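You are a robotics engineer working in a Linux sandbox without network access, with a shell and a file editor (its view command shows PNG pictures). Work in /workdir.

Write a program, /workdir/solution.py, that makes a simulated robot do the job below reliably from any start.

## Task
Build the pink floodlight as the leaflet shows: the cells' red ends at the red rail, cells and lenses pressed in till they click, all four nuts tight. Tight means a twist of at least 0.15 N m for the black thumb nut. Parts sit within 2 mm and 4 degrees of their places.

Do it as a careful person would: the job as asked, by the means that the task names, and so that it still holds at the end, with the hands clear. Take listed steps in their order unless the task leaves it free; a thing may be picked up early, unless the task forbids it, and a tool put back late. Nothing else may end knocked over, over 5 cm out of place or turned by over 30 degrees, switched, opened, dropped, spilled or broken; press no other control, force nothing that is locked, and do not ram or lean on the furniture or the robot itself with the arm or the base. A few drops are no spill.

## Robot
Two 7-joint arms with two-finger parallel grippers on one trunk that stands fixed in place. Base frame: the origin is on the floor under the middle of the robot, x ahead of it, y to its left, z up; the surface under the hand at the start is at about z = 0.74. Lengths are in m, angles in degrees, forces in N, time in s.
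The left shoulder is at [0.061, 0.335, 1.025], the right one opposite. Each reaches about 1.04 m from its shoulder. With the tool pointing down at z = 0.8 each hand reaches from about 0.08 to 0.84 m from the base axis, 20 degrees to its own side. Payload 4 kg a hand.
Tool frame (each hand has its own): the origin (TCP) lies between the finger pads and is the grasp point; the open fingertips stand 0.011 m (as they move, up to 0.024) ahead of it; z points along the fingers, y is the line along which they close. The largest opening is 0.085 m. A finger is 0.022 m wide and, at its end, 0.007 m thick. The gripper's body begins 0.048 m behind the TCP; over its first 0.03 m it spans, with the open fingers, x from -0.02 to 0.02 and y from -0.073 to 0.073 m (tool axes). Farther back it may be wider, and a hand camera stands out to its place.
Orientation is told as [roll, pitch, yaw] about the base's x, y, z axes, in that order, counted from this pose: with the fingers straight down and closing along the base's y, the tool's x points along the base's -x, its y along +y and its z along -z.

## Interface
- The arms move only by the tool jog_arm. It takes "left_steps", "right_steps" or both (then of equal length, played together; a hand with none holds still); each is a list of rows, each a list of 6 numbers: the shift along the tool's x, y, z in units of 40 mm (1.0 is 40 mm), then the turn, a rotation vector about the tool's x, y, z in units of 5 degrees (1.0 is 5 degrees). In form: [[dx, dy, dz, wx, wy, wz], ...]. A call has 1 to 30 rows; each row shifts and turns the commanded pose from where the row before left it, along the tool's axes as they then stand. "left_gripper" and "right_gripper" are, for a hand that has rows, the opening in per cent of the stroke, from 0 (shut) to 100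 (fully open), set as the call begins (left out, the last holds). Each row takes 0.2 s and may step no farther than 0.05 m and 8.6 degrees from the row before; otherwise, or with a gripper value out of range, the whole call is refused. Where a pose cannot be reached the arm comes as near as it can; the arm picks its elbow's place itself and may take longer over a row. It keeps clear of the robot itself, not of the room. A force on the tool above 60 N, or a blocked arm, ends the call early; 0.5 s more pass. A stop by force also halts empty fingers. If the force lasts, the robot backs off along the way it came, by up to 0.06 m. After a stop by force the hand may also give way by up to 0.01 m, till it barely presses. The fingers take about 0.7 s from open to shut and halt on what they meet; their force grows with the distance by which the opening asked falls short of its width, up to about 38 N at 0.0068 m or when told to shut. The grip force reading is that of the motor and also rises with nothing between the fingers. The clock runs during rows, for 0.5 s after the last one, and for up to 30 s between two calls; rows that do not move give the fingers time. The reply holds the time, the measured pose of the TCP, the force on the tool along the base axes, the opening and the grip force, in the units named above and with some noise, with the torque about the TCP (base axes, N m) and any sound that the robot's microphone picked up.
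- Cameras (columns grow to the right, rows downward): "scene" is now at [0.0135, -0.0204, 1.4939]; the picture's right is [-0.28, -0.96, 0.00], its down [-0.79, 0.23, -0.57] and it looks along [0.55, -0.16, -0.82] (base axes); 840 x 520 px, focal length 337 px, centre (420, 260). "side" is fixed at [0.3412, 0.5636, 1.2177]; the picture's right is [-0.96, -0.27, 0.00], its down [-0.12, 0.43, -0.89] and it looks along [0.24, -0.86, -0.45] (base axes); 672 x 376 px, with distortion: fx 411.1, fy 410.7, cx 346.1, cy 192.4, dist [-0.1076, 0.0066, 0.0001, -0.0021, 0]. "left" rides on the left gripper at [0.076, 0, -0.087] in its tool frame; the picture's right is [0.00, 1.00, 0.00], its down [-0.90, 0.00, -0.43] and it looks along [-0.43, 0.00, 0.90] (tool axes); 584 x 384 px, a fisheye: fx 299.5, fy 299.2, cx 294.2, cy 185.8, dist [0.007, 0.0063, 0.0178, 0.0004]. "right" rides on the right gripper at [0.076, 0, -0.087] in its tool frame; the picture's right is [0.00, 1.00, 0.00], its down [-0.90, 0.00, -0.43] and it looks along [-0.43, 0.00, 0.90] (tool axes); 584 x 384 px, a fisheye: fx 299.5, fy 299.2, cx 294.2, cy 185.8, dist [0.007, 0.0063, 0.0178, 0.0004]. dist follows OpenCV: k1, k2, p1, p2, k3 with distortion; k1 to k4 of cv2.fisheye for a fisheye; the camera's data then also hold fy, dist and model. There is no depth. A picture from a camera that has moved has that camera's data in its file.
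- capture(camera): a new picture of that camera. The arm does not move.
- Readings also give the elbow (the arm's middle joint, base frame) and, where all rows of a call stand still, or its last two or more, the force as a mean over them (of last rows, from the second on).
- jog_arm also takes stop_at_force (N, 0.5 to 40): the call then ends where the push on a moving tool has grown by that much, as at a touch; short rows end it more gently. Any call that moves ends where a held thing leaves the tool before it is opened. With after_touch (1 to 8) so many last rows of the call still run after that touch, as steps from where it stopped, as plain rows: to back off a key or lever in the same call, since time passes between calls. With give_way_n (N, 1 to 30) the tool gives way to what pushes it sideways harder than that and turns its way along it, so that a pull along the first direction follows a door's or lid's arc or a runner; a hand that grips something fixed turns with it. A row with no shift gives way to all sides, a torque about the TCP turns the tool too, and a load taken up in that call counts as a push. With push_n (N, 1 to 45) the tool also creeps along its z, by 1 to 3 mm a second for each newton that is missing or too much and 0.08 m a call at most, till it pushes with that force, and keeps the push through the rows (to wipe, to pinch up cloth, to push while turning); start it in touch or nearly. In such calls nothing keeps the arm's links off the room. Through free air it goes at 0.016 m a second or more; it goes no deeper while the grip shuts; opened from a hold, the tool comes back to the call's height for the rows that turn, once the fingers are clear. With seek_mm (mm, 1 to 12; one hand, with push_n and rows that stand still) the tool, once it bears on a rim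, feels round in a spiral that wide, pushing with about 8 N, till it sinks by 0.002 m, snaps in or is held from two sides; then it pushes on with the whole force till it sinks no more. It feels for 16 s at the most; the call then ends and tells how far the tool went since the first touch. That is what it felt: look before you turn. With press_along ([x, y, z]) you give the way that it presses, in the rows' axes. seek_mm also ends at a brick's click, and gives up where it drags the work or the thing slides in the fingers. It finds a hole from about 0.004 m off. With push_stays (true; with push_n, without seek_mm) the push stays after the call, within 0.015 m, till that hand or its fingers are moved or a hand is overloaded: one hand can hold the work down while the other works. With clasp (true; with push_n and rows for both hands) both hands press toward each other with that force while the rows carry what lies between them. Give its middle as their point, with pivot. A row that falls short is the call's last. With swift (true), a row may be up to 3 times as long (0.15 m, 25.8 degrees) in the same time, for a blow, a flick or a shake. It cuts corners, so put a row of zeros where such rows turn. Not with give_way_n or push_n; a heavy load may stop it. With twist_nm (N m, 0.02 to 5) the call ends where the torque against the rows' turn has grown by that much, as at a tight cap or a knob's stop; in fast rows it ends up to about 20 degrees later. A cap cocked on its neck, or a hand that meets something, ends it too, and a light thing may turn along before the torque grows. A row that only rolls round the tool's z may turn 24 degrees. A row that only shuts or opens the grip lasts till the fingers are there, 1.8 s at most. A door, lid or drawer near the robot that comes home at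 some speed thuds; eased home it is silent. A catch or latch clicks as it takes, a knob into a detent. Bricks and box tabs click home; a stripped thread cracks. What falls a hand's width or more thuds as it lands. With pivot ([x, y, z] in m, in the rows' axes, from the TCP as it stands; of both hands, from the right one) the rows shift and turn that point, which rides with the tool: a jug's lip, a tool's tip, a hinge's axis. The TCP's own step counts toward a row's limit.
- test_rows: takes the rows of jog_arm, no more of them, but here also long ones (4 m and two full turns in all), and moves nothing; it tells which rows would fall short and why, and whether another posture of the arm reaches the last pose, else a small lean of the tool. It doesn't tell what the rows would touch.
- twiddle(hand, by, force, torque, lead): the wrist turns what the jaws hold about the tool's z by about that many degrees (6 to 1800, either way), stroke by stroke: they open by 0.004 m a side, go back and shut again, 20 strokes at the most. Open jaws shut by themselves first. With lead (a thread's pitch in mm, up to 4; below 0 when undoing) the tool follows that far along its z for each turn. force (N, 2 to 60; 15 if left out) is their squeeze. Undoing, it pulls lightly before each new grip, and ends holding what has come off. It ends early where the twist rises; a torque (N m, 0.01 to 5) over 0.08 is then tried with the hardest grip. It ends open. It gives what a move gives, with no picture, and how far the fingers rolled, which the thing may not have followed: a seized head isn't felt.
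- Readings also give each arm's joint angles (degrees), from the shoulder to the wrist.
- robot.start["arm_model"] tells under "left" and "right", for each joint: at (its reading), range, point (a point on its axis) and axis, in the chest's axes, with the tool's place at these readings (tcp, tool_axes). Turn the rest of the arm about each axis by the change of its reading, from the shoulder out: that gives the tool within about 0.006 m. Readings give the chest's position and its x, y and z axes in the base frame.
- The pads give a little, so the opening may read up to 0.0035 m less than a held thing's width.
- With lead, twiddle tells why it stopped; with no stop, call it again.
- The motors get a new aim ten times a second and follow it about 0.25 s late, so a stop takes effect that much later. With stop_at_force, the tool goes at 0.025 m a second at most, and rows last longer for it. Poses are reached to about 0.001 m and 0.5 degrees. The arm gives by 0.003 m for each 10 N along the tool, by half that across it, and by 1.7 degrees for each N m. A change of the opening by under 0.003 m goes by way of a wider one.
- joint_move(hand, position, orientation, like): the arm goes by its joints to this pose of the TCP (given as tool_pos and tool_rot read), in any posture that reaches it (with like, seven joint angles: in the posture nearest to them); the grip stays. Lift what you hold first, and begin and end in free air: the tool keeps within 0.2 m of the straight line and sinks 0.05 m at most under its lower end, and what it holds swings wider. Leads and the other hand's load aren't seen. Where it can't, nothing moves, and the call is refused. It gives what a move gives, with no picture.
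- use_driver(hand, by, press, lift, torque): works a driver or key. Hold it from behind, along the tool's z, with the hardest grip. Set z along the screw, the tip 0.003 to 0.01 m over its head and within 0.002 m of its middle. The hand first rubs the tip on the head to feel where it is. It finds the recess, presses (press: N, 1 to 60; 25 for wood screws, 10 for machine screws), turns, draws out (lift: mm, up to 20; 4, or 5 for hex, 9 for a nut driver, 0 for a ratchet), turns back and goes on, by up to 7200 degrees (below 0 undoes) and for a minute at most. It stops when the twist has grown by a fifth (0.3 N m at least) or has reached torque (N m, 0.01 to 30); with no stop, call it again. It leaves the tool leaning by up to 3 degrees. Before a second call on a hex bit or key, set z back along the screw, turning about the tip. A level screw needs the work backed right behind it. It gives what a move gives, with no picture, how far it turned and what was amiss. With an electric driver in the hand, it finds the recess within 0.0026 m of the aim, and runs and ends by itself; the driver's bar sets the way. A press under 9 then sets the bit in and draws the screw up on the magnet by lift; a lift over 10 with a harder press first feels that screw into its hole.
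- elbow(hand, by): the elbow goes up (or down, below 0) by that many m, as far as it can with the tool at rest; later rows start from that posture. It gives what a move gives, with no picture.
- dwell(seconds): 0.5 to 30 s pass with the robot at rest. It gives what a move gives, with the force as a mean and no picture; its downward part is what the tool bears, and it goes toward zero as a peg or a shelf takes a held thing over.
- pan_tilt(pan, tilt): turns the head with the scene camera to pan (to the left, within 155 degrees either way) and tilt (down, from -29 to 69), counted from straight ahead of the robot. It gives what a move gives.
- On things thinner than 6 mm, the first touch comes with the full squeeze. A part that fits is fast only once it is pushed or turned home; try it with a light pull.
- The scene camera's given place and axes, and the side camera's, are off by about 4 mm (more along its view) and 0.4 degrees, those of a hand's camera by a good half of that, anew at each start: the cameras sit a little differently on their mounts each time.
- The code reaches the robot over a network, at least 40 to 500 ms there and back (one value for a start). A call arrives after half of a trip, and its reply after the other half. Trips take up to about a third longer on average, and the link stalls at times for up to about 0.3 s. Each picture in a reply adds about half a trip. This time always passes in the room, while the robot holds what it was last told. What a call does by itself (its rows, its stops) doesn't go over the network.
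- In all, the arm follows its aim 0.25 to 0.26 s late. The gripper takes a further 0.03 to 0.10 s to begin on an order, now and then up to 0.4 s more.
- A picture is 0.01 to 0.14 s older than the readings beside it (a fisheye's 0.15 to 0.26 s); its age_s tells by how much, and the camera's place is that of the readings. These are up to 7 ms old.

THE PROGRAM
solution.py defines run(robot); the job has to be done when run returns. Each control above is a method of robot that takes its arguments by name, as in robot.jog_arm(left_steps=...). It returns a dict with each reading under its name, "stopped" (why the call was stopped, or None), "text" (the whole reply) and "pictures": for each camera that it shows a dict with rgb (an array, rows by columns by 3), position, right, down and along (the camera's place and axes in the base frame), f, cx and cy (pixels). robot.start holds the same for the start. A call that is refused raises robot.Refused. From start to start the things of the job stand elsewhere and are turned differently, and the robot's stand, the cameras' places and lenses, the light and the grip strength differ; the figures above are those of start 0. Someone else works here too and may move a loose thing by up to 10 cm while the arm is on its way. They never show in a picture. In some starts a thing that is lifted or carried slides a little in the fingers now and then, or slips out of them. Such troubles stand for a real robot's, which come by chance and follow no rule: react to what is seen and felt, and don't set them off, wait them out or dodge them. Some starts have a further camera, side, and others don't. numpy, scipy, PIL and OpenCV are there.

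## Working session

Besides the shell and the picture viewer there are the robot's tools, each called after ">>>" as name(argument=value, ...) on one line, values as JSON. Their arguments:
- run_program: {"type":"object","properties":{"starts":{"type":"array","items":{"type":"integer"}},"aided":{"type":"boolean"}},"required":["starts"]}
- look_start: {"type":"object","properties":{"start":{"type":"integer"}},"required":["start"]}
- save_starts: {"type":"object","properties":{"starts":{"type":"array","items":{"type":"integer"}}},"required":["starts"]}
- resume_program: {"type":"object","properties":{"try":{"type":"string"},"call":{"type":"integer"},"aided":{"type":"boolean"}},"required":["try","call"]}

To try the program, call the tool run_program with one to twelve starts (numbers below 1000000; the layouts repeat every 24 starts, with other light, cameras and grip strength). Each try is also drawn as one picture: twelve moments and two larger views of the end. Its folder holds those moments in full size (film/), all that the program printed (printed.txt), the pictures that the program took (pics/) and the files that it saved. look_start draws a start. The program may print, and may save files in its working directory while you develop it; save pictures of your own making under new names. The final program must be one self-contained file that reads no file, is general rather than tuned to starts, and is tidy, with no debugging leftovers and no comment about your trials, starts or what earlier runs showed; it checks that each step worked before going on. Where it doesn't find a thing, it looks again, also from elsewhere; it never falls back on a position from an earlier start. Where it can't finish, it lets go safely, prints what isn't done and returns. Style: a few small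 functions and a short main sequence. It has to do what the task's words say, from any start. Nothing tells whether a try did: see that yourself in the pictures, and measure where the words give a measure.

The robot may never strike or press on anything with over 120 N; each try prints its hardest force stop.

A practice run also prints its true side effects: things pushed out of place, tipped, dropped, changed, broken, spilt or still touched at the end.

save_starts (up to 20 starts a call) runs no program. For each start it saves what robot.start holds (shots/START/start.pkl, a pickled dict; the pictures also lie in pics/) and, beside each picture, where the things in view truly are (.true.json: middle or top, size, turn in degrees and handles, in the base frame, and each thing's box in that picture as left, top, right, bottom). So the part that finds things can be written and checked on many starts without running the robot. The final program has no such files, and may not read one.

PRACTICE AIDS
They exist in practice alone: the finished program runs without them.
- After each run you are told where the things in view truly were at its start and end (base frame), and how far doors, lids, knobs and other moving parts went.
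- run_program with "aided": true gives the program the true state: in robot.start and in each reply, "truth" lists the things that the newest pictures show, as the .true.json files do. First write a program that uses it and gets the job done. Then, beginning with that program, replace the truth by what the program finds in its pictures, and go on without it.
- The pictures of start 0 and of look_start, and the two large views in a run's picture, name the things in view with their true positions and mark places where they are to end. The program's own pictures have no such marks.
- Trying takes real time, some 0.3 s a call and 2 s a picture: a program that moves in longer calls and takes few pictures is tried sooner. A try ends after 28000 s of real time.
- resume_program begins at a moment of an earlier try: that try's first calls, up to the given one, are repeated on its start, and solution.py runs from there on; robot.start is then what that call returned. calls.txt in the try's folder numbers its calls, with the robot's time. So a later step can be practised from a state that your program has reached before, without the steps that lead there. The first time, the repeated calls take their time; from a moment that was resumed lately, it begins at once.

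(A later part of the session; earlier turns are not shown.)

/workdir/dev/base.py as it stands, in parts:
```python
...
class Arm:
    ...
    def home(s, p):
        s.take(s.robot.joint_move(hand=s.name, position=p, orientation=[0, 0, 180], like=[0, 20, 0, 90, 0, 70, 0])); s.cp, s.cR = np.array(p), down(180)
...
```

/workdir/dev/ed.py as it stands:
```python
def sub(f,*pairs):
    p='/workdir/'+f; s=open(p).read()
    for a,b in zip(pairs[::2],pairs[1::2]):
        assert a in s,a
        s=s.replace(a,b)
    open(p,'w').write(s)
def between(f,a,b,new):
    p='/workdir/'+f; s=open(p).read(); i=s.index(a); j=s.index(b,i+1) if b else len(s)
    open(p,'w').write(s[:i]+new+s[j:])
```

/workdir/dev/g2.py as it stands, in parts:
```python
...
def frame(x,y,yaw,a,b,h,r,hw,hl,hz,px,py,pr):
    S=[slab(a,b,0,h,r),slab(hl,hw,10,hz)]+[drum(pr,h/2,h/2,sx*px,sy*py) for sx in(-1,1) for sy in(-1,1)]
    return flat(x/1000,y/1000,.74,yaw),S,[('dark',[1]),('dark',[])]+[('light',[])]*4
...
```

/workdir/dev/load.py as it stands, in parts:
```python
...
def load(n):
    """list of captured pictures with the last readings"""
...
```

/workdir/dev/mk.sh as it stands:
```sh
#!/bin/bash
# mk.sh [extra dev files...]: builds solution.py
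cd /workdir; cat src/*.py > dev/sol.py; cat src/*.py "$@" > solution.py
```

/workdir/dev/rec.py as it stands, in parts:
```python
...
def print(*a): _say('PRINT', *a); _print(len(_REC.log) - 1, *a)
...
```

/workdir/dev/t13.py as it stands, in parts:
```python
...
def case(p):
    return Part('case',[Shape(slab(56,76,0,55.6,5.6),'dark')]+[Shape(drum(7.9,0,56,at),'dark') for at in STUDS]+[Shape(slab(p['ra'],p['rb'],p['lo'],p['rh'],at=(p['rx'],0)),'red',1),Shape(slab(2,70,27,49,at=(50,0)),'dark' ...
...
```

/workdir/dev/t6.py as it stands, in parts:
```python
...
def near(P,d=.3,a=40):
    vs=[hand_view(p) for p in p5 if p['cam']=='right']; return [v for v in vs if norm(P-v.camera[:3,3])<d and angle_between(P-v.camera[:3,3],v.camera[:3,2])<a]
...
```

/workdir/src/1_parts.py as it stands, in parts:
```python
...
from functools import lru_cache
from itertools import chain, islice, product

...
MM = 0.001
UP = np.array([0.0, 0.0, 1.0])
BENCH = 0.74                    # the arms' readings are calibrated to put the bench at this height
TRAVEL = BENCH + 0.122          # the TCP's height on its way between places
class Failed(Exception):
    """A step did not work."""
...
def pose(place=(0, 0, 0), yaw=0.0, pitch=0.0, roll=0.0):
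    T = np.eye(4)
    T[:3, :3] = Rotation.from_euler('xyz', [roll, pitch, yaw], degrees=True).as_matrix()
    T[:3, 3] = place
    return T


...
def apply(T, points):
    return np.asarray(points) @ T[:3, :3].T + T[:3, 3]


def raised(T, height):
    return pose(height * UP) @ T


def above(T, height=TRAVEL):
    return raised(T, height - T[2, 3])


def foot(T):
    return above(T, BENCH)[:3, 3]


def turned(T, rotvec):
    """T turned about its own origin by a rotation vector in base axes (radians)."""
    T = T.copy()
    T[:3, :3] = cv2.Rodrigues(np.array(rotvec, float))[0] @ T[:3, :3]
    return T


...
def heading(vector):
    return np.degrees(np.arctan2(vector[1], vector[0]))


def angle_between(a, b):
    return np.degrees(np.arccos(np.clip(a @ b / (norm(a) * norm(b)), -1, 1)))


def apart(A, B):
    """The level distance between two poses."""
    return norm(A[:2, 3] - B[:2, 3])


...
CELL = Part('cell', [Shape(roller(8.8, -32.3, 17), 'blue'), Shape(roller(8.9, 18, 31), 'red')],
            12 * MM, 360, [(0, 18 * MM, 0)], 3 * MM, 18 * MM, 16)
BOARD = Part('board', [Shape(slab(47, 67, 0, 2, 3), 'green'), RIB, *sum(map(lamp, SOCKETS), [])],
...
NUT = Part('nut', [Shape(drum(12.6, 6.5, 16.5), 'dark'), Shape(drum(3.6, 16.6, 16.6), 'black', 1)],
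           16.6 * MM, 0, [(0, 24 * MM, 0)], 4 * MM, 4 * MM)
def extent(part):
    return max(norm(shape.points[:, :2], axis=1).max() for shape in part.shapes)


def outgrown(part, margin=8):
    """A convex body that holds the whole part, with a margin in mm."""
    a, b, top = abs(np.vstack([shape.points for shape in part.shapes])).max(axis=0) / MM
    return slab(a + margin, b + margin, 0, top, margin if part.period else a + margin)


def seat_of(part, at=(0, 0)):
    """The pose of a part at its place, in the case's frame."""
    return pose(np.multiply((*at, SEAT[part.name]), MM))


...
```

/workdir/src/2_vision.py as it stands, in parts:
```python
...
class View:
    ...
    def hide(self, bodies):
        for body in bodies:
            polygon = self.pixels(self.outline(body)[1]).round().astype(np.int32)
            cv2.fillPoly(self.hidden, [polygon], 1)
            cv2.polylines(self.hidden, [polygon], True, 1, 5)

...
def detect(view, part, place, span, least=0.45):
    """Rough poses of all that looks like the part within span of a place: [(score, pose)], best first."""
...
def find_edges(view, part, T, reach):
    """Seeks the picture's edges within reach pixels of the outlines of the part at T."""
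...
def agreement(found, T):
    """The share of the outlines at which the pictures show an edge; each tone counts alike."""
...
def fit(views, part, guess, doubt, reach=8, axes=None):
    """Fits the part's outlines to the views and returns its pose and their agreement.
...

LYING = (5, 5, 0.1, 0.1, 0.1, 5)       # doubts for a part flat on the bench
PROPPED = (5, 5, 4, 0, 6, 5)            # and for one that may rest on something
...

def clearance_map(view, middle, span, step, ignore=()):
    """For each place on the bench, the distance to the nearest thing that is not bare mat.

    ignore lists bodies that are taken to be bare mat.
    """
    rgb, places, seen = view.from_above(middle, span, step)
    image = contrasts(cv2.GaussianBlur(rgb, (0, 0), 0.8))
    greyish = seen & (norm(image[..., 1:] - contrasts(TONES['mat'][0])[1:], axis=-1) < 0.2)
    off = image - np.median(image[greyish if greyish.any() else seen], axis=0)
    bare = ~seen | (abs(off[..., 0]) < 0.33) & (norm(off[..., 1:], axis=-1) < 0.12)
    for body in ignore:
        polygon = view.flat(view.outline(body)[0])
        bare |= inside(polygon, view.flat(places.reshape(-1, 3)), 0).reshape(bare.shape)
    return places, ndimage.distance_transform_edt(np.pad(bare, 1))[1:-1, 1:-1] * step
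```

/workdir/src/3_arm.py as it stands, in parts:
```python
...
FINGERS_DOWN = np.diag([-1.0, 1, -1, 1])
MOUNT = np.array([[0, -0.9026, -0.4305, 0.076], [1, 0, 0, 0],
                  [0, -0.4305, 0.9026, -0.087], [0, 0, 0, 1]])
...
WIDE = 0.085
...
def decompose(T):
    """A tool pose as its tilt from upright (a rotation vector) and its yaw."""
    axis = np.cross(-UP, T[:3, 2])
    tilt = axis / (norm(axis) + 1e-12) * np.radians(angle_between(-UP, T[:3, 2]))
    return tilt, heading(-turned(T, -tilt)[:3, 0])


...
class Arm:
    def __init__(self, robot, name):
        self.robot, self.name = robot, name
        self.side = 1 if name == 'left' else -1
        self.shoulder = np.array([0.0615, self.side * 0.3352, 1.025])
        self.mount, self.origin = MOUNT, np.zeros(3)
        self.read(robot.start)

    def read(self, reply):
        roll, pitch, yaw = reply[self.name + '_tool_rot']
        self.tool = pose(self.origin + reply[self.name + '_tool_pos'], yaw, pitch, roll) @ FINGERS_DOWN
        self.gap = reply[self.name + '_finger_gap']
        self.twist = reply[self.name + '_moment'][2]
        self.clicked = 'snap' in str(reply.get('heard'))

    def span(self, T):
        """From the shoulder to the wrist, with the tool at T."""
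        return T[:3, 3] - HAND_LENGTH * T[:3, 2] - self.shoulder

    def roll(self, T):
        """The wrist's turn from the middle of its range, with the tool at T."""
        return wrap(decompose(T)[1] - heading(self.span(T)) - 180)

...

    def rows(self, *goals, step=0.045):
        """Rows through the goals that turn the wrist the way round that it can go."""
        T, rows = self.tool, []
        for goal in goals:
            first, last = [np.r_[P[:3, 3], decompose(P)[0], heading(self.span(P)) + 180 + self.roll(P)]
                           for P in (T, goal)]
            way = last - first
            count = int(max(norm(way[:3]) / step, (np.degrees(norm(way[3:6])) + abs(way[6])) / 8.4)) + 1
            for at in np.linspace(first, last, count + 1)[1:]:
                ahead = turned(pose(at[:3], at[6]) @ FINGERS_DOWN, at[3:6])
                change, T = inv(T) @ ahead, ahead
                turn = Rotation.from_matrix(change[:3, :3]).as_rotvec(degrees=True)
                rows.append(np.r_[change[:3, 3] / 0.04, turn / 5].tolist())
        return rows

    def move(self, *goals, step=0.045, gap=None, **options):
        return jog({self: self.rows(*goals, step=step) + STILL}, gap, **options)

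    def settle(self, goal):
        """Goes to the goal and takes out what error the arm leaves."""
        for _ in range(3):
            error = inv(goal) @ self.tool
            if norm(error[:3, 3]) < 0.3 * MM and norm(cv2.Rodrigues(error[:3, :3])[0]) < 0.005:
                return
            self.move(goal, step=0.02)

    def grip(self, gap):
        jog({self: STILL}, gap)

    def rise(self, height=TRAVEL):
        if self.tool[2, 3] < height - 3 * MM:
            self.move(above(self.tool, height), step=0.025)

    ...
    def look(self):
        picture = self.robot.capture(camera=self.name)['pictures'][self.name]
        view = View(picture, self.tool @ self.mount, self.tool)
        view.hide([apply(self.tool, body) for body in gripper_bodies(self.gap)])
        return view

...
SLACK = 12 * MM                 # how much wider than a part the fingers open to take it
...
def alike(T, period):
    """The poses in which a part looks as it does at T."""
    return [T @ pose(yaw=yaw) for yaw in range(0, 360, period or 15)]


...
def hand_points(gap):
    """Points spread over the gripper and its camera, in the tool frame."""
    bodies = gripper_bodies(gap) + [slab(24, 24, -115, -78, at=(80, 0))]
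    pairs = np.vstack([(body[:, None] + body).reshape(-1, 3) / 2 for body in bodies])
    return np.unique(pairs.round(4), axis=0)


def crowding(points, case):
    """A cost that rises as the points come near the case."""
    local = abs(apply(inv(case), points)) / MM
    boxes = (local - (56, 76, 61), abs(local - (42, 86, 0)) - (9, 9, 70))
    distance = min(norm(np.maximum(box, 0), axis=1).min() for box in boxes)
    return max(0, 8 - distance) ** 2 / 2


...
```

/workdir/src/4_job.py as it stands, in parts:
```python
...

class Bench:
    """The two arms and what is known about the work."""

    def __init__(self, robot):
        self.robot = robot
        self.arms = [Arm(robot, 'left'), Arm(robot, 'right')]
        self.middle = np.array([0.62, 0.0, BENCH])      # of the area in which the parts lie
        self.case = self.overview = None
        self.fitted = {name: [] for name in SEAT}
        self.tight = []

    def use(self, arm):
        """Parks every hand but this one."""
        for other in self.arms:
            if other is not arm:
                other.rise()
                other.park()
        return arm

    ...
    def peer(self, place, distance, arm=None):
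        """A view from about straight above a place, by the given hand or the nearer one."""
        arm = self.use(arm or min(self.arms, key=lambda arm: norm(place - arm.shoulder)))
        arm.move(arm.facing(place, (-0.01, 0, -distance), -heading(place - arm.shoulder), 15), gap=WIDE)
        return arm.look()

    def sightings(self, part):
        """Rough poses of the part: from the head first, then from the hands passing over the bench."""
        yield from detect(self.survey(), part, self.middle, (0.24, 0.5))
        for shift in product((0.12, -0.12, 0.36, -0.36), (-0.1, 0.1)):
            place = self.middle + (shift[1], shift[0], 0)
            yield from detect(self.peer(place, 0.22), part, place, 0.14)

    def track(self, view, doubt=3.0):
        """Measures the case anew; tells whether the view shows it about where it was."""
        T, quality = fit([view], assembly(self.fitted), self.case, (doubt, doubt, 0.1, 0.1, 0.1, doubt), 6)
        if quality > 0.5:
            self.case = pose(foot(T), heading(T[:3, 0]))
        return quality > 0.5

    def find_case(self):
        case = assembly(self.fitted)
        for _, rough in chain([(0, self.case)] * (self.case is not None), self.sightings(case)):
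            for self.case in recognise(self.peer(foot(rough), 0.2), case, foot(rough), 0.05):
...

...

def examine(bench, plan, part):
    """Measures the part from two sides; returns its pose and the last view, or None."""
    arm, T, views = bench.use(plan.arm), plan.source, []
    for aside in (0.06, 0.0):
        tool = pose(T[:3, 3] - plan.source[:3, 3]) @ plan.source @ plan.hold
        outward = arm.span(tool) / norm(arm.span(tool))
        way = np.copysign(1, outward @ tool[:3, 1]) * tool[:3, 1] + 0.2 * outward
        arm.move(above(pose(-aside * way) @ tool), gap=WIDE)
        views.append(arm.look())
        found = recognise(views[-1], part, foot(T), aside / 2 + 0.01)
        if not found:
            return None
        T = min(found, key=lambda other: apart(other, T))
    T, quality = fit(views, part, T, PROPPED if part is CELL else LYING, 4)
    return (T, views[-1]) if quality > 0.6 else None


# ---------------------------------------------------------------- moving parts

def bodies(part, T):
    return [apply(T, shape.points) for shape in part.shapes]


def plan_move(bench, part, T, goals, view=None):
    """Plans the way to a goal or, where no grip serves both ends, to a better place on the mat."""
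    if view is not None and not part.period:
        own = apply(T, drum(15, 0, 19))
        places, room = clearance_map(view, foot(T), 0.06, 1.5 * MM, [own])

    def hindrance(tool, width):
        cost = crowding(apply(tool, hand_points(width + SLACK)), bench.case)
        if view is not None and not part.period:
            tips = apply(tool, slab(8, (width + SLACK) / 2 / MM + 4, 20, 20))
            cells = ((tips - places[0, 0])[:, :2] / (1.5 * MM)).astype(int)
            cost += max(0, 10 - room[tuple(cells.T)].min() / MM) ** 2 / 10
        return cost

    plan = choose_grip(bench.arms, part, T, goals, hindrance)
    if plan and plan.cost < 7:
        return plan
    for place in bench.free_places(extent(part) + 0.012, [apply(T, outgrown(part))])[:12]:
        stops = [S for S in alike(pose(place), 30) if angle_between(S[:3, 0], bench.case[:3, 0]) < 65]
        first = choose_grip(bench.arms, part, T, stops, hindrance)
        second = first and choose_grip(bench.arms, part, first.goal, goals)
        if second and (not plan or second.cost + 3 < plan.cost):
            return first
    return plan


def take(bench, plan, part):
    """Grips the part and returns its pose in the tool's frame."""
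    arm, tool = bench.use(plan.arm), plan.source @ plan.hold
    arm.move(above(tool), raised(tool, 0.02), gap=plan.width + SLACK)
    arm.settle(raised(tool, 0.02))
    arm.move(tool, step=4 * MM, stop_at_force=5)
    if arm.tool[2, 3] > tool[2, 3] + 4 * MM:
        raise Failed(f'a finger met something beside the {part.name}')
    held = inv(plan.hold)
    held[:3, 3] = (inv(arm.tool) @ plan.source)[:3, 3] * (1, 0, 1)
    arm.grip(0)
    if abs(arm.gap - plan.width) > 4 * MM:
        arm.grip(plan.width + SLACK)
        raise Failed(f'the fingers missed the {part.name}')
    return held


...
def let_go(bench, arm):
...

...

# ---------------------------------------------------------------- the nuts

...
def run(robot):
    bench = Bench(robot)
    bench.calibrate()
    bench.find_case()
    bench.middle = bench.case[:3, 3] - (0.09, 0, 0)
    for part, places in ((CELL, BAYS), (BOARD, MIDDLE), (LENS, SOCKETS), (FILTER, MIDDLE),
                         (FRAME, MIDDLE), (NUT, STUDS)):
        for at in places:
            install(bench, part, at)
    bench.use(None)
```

>>> run_program(starts=[2], aided=true)

```text
start 2: the program ran to its end; ended at 37 s after 23 calls; force stops 0; side effects: none; picture: runs/014_start2/film.png
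truly, at the start (base frame, m): floodlight case middle [0.721, -0.022, 0.775], turned -80.0 degrees; lamp board middle [0.571, -0.35, 0.748], turned -24.0 degrees; pink filter middle [0.753, -0.27, 0.746], turned -43.0 degrees; front frame middle [0.747, 0.214, 0.751], turned -83.0 degrees; lithium cell middle [0.523, 0.3, 0.749], turned -20.0 degrees; lithium cell middle [0.619, 0.234, 0.759], turned 90.0 degrees; lithium cell middle [0.619, 0.192, 0.759], turned -90.0 degrees; lamp lens middle [0.553, 0.134, 0.749], turned -37.0 degrees; lamp lens middle [0.531, 0.081, 0.749], turned -89.0 degrees; lamp lens middle [0.483, -0.111, 0.749], turned -153.0 degrees; lamp lens middle [0.535, 0.008, 0.749], turned 111.0 degrees; lamp lens middle [0.58, 0.06, 0.749], turned -39.0 degrees; lamp lens middle [0.635, -0.098, 0.749], turned -97.0 degrees; black thumb nut middle [0.529, -0.064, 0.748], turned -90.0 degrees; black thumb nut middle [0.521, -0.175, 0.748], turned -116.0 degrees; black thumb nut middle [0.587, -0.064, 0.748], turned -90.0 degrees
truly, at the end (base frame, m): floodlight case middle [0.721, -0.022, 0.775], turned -80.0 degrees; lamp board middle [0.571, -0.35, 0.748], turned -24.0 degrees; pink filter middle [0.753, -0.27, 0.746], turned -43.0 degrees; front frame middle [0.747, 0.214, 0.751], turned -83.0 degrees; lithium cell middle [0.523, 0.3, 0.749], turned -20.0 degrees; lithium cell middle [0.619, 0.234, 0.759], turned 90.0 degrees; lithium cell middle [0.619, 0.192, 0.759], turned -90.0 degrees; lamp lens middle [0.553, 0.134, 0.749], turned -37.0 degrees; lamp lens middle [0.531, 0.081, 0.749], turned -89.0 degrees; lamp lens middle [0.483, -0.111, 0.749], turned -153.0 degrees; lamp lens middle [0.535, 0.008, 0.749], turned 111.0 degrees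; lamp lens middle [0.58, 0.06, 0.749], turned -39.0 degrees; lamp lens middle [0.635, -0.098, 0.749], turned -97.0 degrees; black thumb nut middle [0.529, -0.064, 0.748], turned -90.0 degrees; black thumb nut middle [0.521, -0.175, 0.748], turned -116.0 degrees; black thumb nut middle [0.587, -0.064, 0.748], turned -90.0 degrees
7 0 0.06 [0.1  0.25] tool moved [0.  0.3 0.3]
11 0 0.0 [-0.08  0.07] tool moved [-0.1 -0.3  0.1]
15 60 0.06 [ 0.23 -0.28] tool moved [0.1 0.  0.8]
19 60 -0.06 [-0.1   0.06] tool moved [ 0.5 -0.2 -0.2]
23 -40 0.0 [ 0.01 -0.11] tool moved [-0.1  0.   0.2]
real 45 cpu 1
```

```bash
cd /workdir/dev && python - <<'E'
from ed import *
sub('src/1_parts.py',"from itertools import chain, islice, product","from itertools import chain, islice, product, takewhile",
"3 * MM, 18 * MM, 16)","3 * MM, 18 * MM, 13)",
'''def angle_between(a, b):''','''def unit(vector):
    return vector / (norm(vector) + 1e-12)


def angle_between(a, b):''',
"np.clip(a @ b / (norm(a) * norm(b)), -1, 1)","np.clip(unit(a) @ unit(b), -1, 1)")
between('src/2_vision.py',"LYING = (5","def clearance_map",'''LYING = (5, 5, 0.1, 0.1, 0.1, 5)       # doubts for a part that lies flat
PROPPED = (5, 5, 4, 0, 6, 5)            # and for a cell, which may rest on the tray or lean on it


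def measure(views, part, guess):
    return fit(views, part, guess, PROPPED if part is CELL else LYING)


def recognise(view, part, place, span):
    """The fitted poses of all parts of this kind that the view shows within span of a place."""
    fits, found = [measure([view], part, rough) for _, rough in detect(view, part, place, span)], []
    for T, quality in sorted(fits, key=lambda result: -result[1]):
        if quality > 0.6 and all(apart(T, other) > 0.017 for other in found):
            found.append(T)
    return found


''')
sub('src/3_arm.py',
'''    axis = np.cross(-UP, T[:3, 2])
    tilt = axis / (norm(axis) + 1e-12) * np.radians''','''    tilt = unit(np.cross(-UP, T[:3, 2])) * np.radians''',
'''        self.mount, self.origin = MOUNT, np.zeros(3)
''','''        self.mount, self.origin = MOUNT, np.zeros(3)
        self.load = 0.0             # the width of what the fingers hold
        self.clicks = 0
''',
'''        self.clicked = 'snap' in str(reply.get('heard'))
''','''        self.clicks += 'snap' in str(reply.get('heard'))
        if self.load and (self.gap < self.load - 4 * MM or 'left the tool' in str(reply['stopped'])):
            self.load = 0.0
            raise Failed(f'a part slipped out of the {self.name} hand')
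''')
between('src/3_arm.py',"    def rows(self","    def move(self",'''    def path(self, T, goal, step):
        """Poses from T to the goal that turn the wrist the way round that it can go."""
        first, last = [np.r_[P[:3, 3], decompose(P)[0], heading(self.span(P)) + 180 + self.roll(P)]
                       for P in (T, goal)]
        way = last - first
        count = int(max(norm(way[:3]) / step, (np.degrees(norm(way[3:6])) + abs(way[6])) / 8.4)) + 1
        return [turned(pose(at[:3], at[6]) @ FINGERS_DOWN, at[3:6])
                for at in np.linspace(first, last, count + 1)[1:]]

    def rows(self, *goals, step=0.045):
        poses = [self.tool]
        for goal in goals:
            poses += self.path(poses[-1], goal, step)
        changes = [inv(T) @ ahead for T, ahead in zip(poses, poses[1:])]
        return [np.r_[T[:3, 3] / 0.04, Rotation.from_matrix(T[:3, :3]).as_rotvec(degrees=True) / 5].tolist()
                for T in changes]

''')
sub('src/3_arm.py','''    def rise(self''','''    def let_go(self):
        self.load = 0.0
        self.grip(self.gap + 6 * MM)
        self.rise(TRAVEL + 0.01)

    def rise(self''')
sub('src/4_job.py',
"class Bench:","AREA = (0.18, 0.47)     # half sides of the stretch of bench on which the parts lie\n\n\nclass Bench:",
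"self.middle = np.array([0.62, 0.0, BENCH])      # of the area in which the parts lie","self.middle = np.array([0.62, 0.0, BENCH])",
"self.middle, (0.24, 0.5))","self.middle, AREA)",
'''        for shift in product((0.12, -0.12, 0.36, -0.36), (-0.1, 0.1)):
            place = self.middle + (shift[1], shift[0], 0)
            yield from detect(self.peer(place, 0.22), part, place, 0.14)
''','''        for across, ahead in product((0.25, -0.25, 0.75, -0.75), (-0.5, 0.5)):
            place = self.middle + (ahead * AREA[0], across * AREA[1], 0)
            yield from detect(self.peer(place, 0.22), part, place, np.multiply(AREA, (0.55, 0.28)))
''')
between('src/4_job.py',"def examine","def plan_move",'''def examine(bench, plan, part):
    """Measures the part from two sides, trying others where it gleams: its pose and views, or None."""
    arm, T, views = bench.use(plan.arm), plan.source, []
    tool = plan.source @ plan.hold
    inward = -unit(arm.span(tool))
    aside = np.copysign(0.06, inward @ tool[:3, 1]) * tool[:3, 1]
    for shift in (aside + 0.012 * inward, np.zeros(3), -0.05 * tool[:3, 0], -aside):
        arm.move(above(pose(foot(T) - foot(plan.source) + shift) @ tool), gap=WIDE)
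        view = arm.look()
        found = recognise(view, part, foot(T), 0.015 if views else 0.04)
        if found:
            T = min(found, key=lambda other: apart(other, T))
            views.append(view)
        elif not detect(view, part, foot(T), 0.04, 0.3):
            return None
        if len(views) == 2:
            T, quality = measure(views, part, T)
            return (T, views) if quality > 0.55 else None
    return None


# ---------------------------------------------------------------- moving parts

''')
between('src/4_job.py',"def take(","# ---------------------------------------------------------------- the nuts",'''def take(bench, plan, part, views):
    """Grips the part after a last look at it; returns its pose in the tool's frame."""
    arm, tool = bench.use(plan.arm), plan.source @ plan.hold
    arm.move(above(tool), raised(tool, 0.025), gap=plan.width + SLACK)
    view = arm.look()
    T, _ = measure(views + [view], part, plan.source)
    if agreement(find_edges(view, part, T, 1.5), T) < 0.3:
        raise Failed(f'the {part.name} is no longer where it was')
    tool = T @ plan.hold
    arm.settle(raised(tool, 0.02))
    arm.move(tool, step=4 * MM, stop_at_force=5)
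    if arm.tool[2, 3] > tool[2, 3] + 4 * MM:
        raise Failed(f'a finger met something beside the {part.name}')
    held = inv(plan.hold)
    held[:3, 3] = (inv(arm.tool) @ T)[:3, 3] * (1, 0, 1)
    arm.grip(0)
    if abs(arm.gap - plan.width) > 3.5 * MM:
        arm.let_go()
        raise Failed(f'the fingers missed the {part.name}')
    arm.load = arm.gap
    return held


def fetch(bench, part, goals):
    """Finds a loose part of this kind and grips it; returns the plan and its pose in the hand."""
    for _, rough in bench.sightings(part):
        if (abs((inv(bench.case) @ rough)[:2, 3]) < (0.06, 0.095)).all():
            continue
        plan = plan_move(bench, part, rough, goals)
        seen = plan and examine(bench, plan, part)
        plan = seen and plan_move(bench, part, seen[0], goals, seen[1][-1])
        if plan:
            return plan, take(bench, plan, part, seen[1])
    raise Failed(f'no {part.name} was found within reach')


def carry(bench, arm, part, held, goal):
    """Carries the part low over the mat, and lifts it higher only where the case is near."""
    body = np.vstack([hand_points(round(arm.gap, 3)), apply(held, outgrown(part, 12))])
    low, tool = raised(arm.tool, 0.04), goal @ inv(held)
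    way = [low] + arm.path(low, above(tool, low[2, 3]), 0.01)
    clear = list(takewhile(lambda T: not crowding(apply(T, body), bench.case), way))
    if len(clear) == len(way):
        arm.move(low, way[-1], step=0.025)
    else:
        last = (clear or way[:1])[-1]
        arm.move(low, last, above(last), above(tool), step=0.025)


def regard(bench, arm, part, held):
    """Looks at the part in the fingers and at the case; returns the part's pose in the hand."""
    view, T = arm.look(), arm.tool @ held
    axes = pose(T[:3, 3] - arm.tool[:3, 3]) @ arm.tool
    kept = fit([view], part, T, (2, 0.3, 0.2, 0.2, 0.3, 0.5), 8, axes)
    slid = fit([view], part, T, (4, 0.3, 4, 0.2, 8, 0.5), 14, axes)
    T = slid[0] if slid[1] > kept[1] + 0.15 else kept[0]
    view.hide([apply(T, outgrown(part, 1))])
    if extent(part) < 0.05 and not bench.track(view):
        raise Failed('the case is not where it was')
    return inv(arm.tool) @ T


def lower(arm, part, tool):
    """Lowers the part till it bears and presses till it clicks; tells whether it came home."""
    clicks = arm.clicks
    touched = arm.move(raised(tool, -5 * MM), step=2.5 * MM, stop_at_force=4)
    if not part.press:
        return touched and abs(arm.tool[2, 3] - tool[2, 3]) < 1.8 * MM
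    for force in (part.press, 1.7 * part.press):
        if arm.clicks == clicks and arm.tool[2, 3] < tool[2, 3] + part.entry - 4 * MM:
            arm.move(raised(arm.tool, -25 * MM), step=2 * MM, stop_at_force=force)
    if arm.clicks > clicks and apart(arm.tool, tool) > 1.5 * MM:
        arm.move(pose(foot(tool) - foot(arm.tool)) @ arm.tool, step=2 * MM)
    return arm.clicks > clicks


def insert(bench, plan, part, held):
    arm, seat = plan.arm, inv(bench.case) @ plan.goal
    held = regard(bench, arm, part, held)
    for dx, dy in ((0, 0), (0, 0), (1, 0), (-1, 0), (0, 1), (0, -1)):
        arm.move(raised(bench.case @ seat @ inv(held), part.entry + 3 * MM), step=0.025)
        held = regard(bench, arm, part, held)
        tool = bench.case @ pose((dx * MM, dy * MM, 0)) @ seat @ inv(held)
        arm.settle(raised(tool, part.entry + 3 * MM))
        if lower(arm, part, tool):
            return arm.let_go()
    raise Failed(f'the {part.name} does not go into its place')


def set_down(arm, tool):
    arm.move(raised(tool, 0.025), step=0.025)
    arm.move(raised(tool, -3 * MM), step=4 * MM, stop_at_force=4)
    arm.let_go()


def confirm(bench, arm, part, at):
    """Looks into the case, from other sides too if need be, to see the part at its place."""
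    bench.fitted[part.name].append(at)
    for shift in ((0, 0, 0), (-0.03, 0.05, 0), (-0.03, -0.05, 0)):
        view = bench.peer(foot(bench.case) + shift, 0.14, arm)
        if bench.track(view):
            seat = bench.case @ seat_of(part, at)
            T, quality = fit([view], part, seat, LYING, 5)
            if quality > 0.5 and apart(T, seat) < 2 * MM:
                return
    print(f'the {part.name} is not seen at its place')


def ways_in(part, at):
    """The poses at its place in which a part leaves room for the fingers, in the case's frame."""
    if part is CELL:
        return [seat_of(part, at) @ pose(9 * MM * UP, roll=6 * np.sign(at[1])) @ pose(-9 * MM * UP)]
    return alike(seat_of(part, at), 15 if part is NUT else 180)


def install(bench, part, at):
    """Brings one part to its place in the case."""
    for _ in range(5):
        plan = None
        try:
            goals = [bench.case @ T for T in ways_in(part, at)]
            plan, held = fetch(bench, part, goals)
            carry(bench, plan.arm, part, held, plan.goal)
            if apart(plan.goal, goals[0]) > MM:
                set_down(plan.arm, plan.goal @ inv(held))
                continue
            insert(bench, plan, part, held)
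            return confirm(bench, plan.arm, part, at)
        except Failed as trouble:
            print(f'{trouble}; trying again')
            if plan and plan.arm.load:
                plan.arm.move(above(plan.arm.tool), above(plan.source @ plan.hold), step=0.025)
                set_down(plan.arm, plan.source @ plan.hold)
            bench.use(None)
            bench.find_case()
    raise Failed(f'a {part.name} could not be fitted')


''')
sub('src/4_job.py',"bench.case[:3, 3] - (0.09, 0, 0)","bench.case[:3, 3] - (0.11, 0, 0)")
E
cd .. && dev/mk.sh dev/rec.py && python dev/lint.py; python - <<'E'
import json,glob,numpy as np
R={}
for s in range(24):
    th=list({(t['name'],tuple(t['centre'])):t for f in glob.glob(f'/workdir/shots/{s}/pics/*.true.json') for t in json.load(open(f))['things']}.values())
    c=[t for t in th if 'case' in t['name']][0]['centre']
    for t in th: R.setdefault(t['name'],[]).append(np.subtract(t['centre'],c)[:2])
for k,v in R.items(): print(k,np.min(v,0).round(3),np.max(v,0).round(3))
E
```

```text
undefined let_go in slide_case
unused ['THREAD_LENGTH', 'nearer_pose', 'slide_case', 'screw_down', '_restore']
floodlight case [0. 0.] [0. 0.]
lamp board [-0.173 -0.341] [-0.105 -0.22 ]
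pink filter [ 0.027 -0.248] [ 0.059 -0.225]
front frame [0.018 0.218] [0.06  0.269]
lithium cell [-0.211  0.103] [-0.049  0.41 ]
lamp lens [-0.25  -0.149] [-0.055  0.191]
black thumb nut [-0.238 -0.199] [-0.055  0.064]
```

```bash
cd /workdir && sed -i 's/AREA = (0.18, 0.47)/AREA = (0.19, 0.47)/; s/- (0.11, 0, 0)/- (0.1, 0, 0)/' src/4_job.py && dev/mk.sh dev/rec.py
```

```text
(no output)
```

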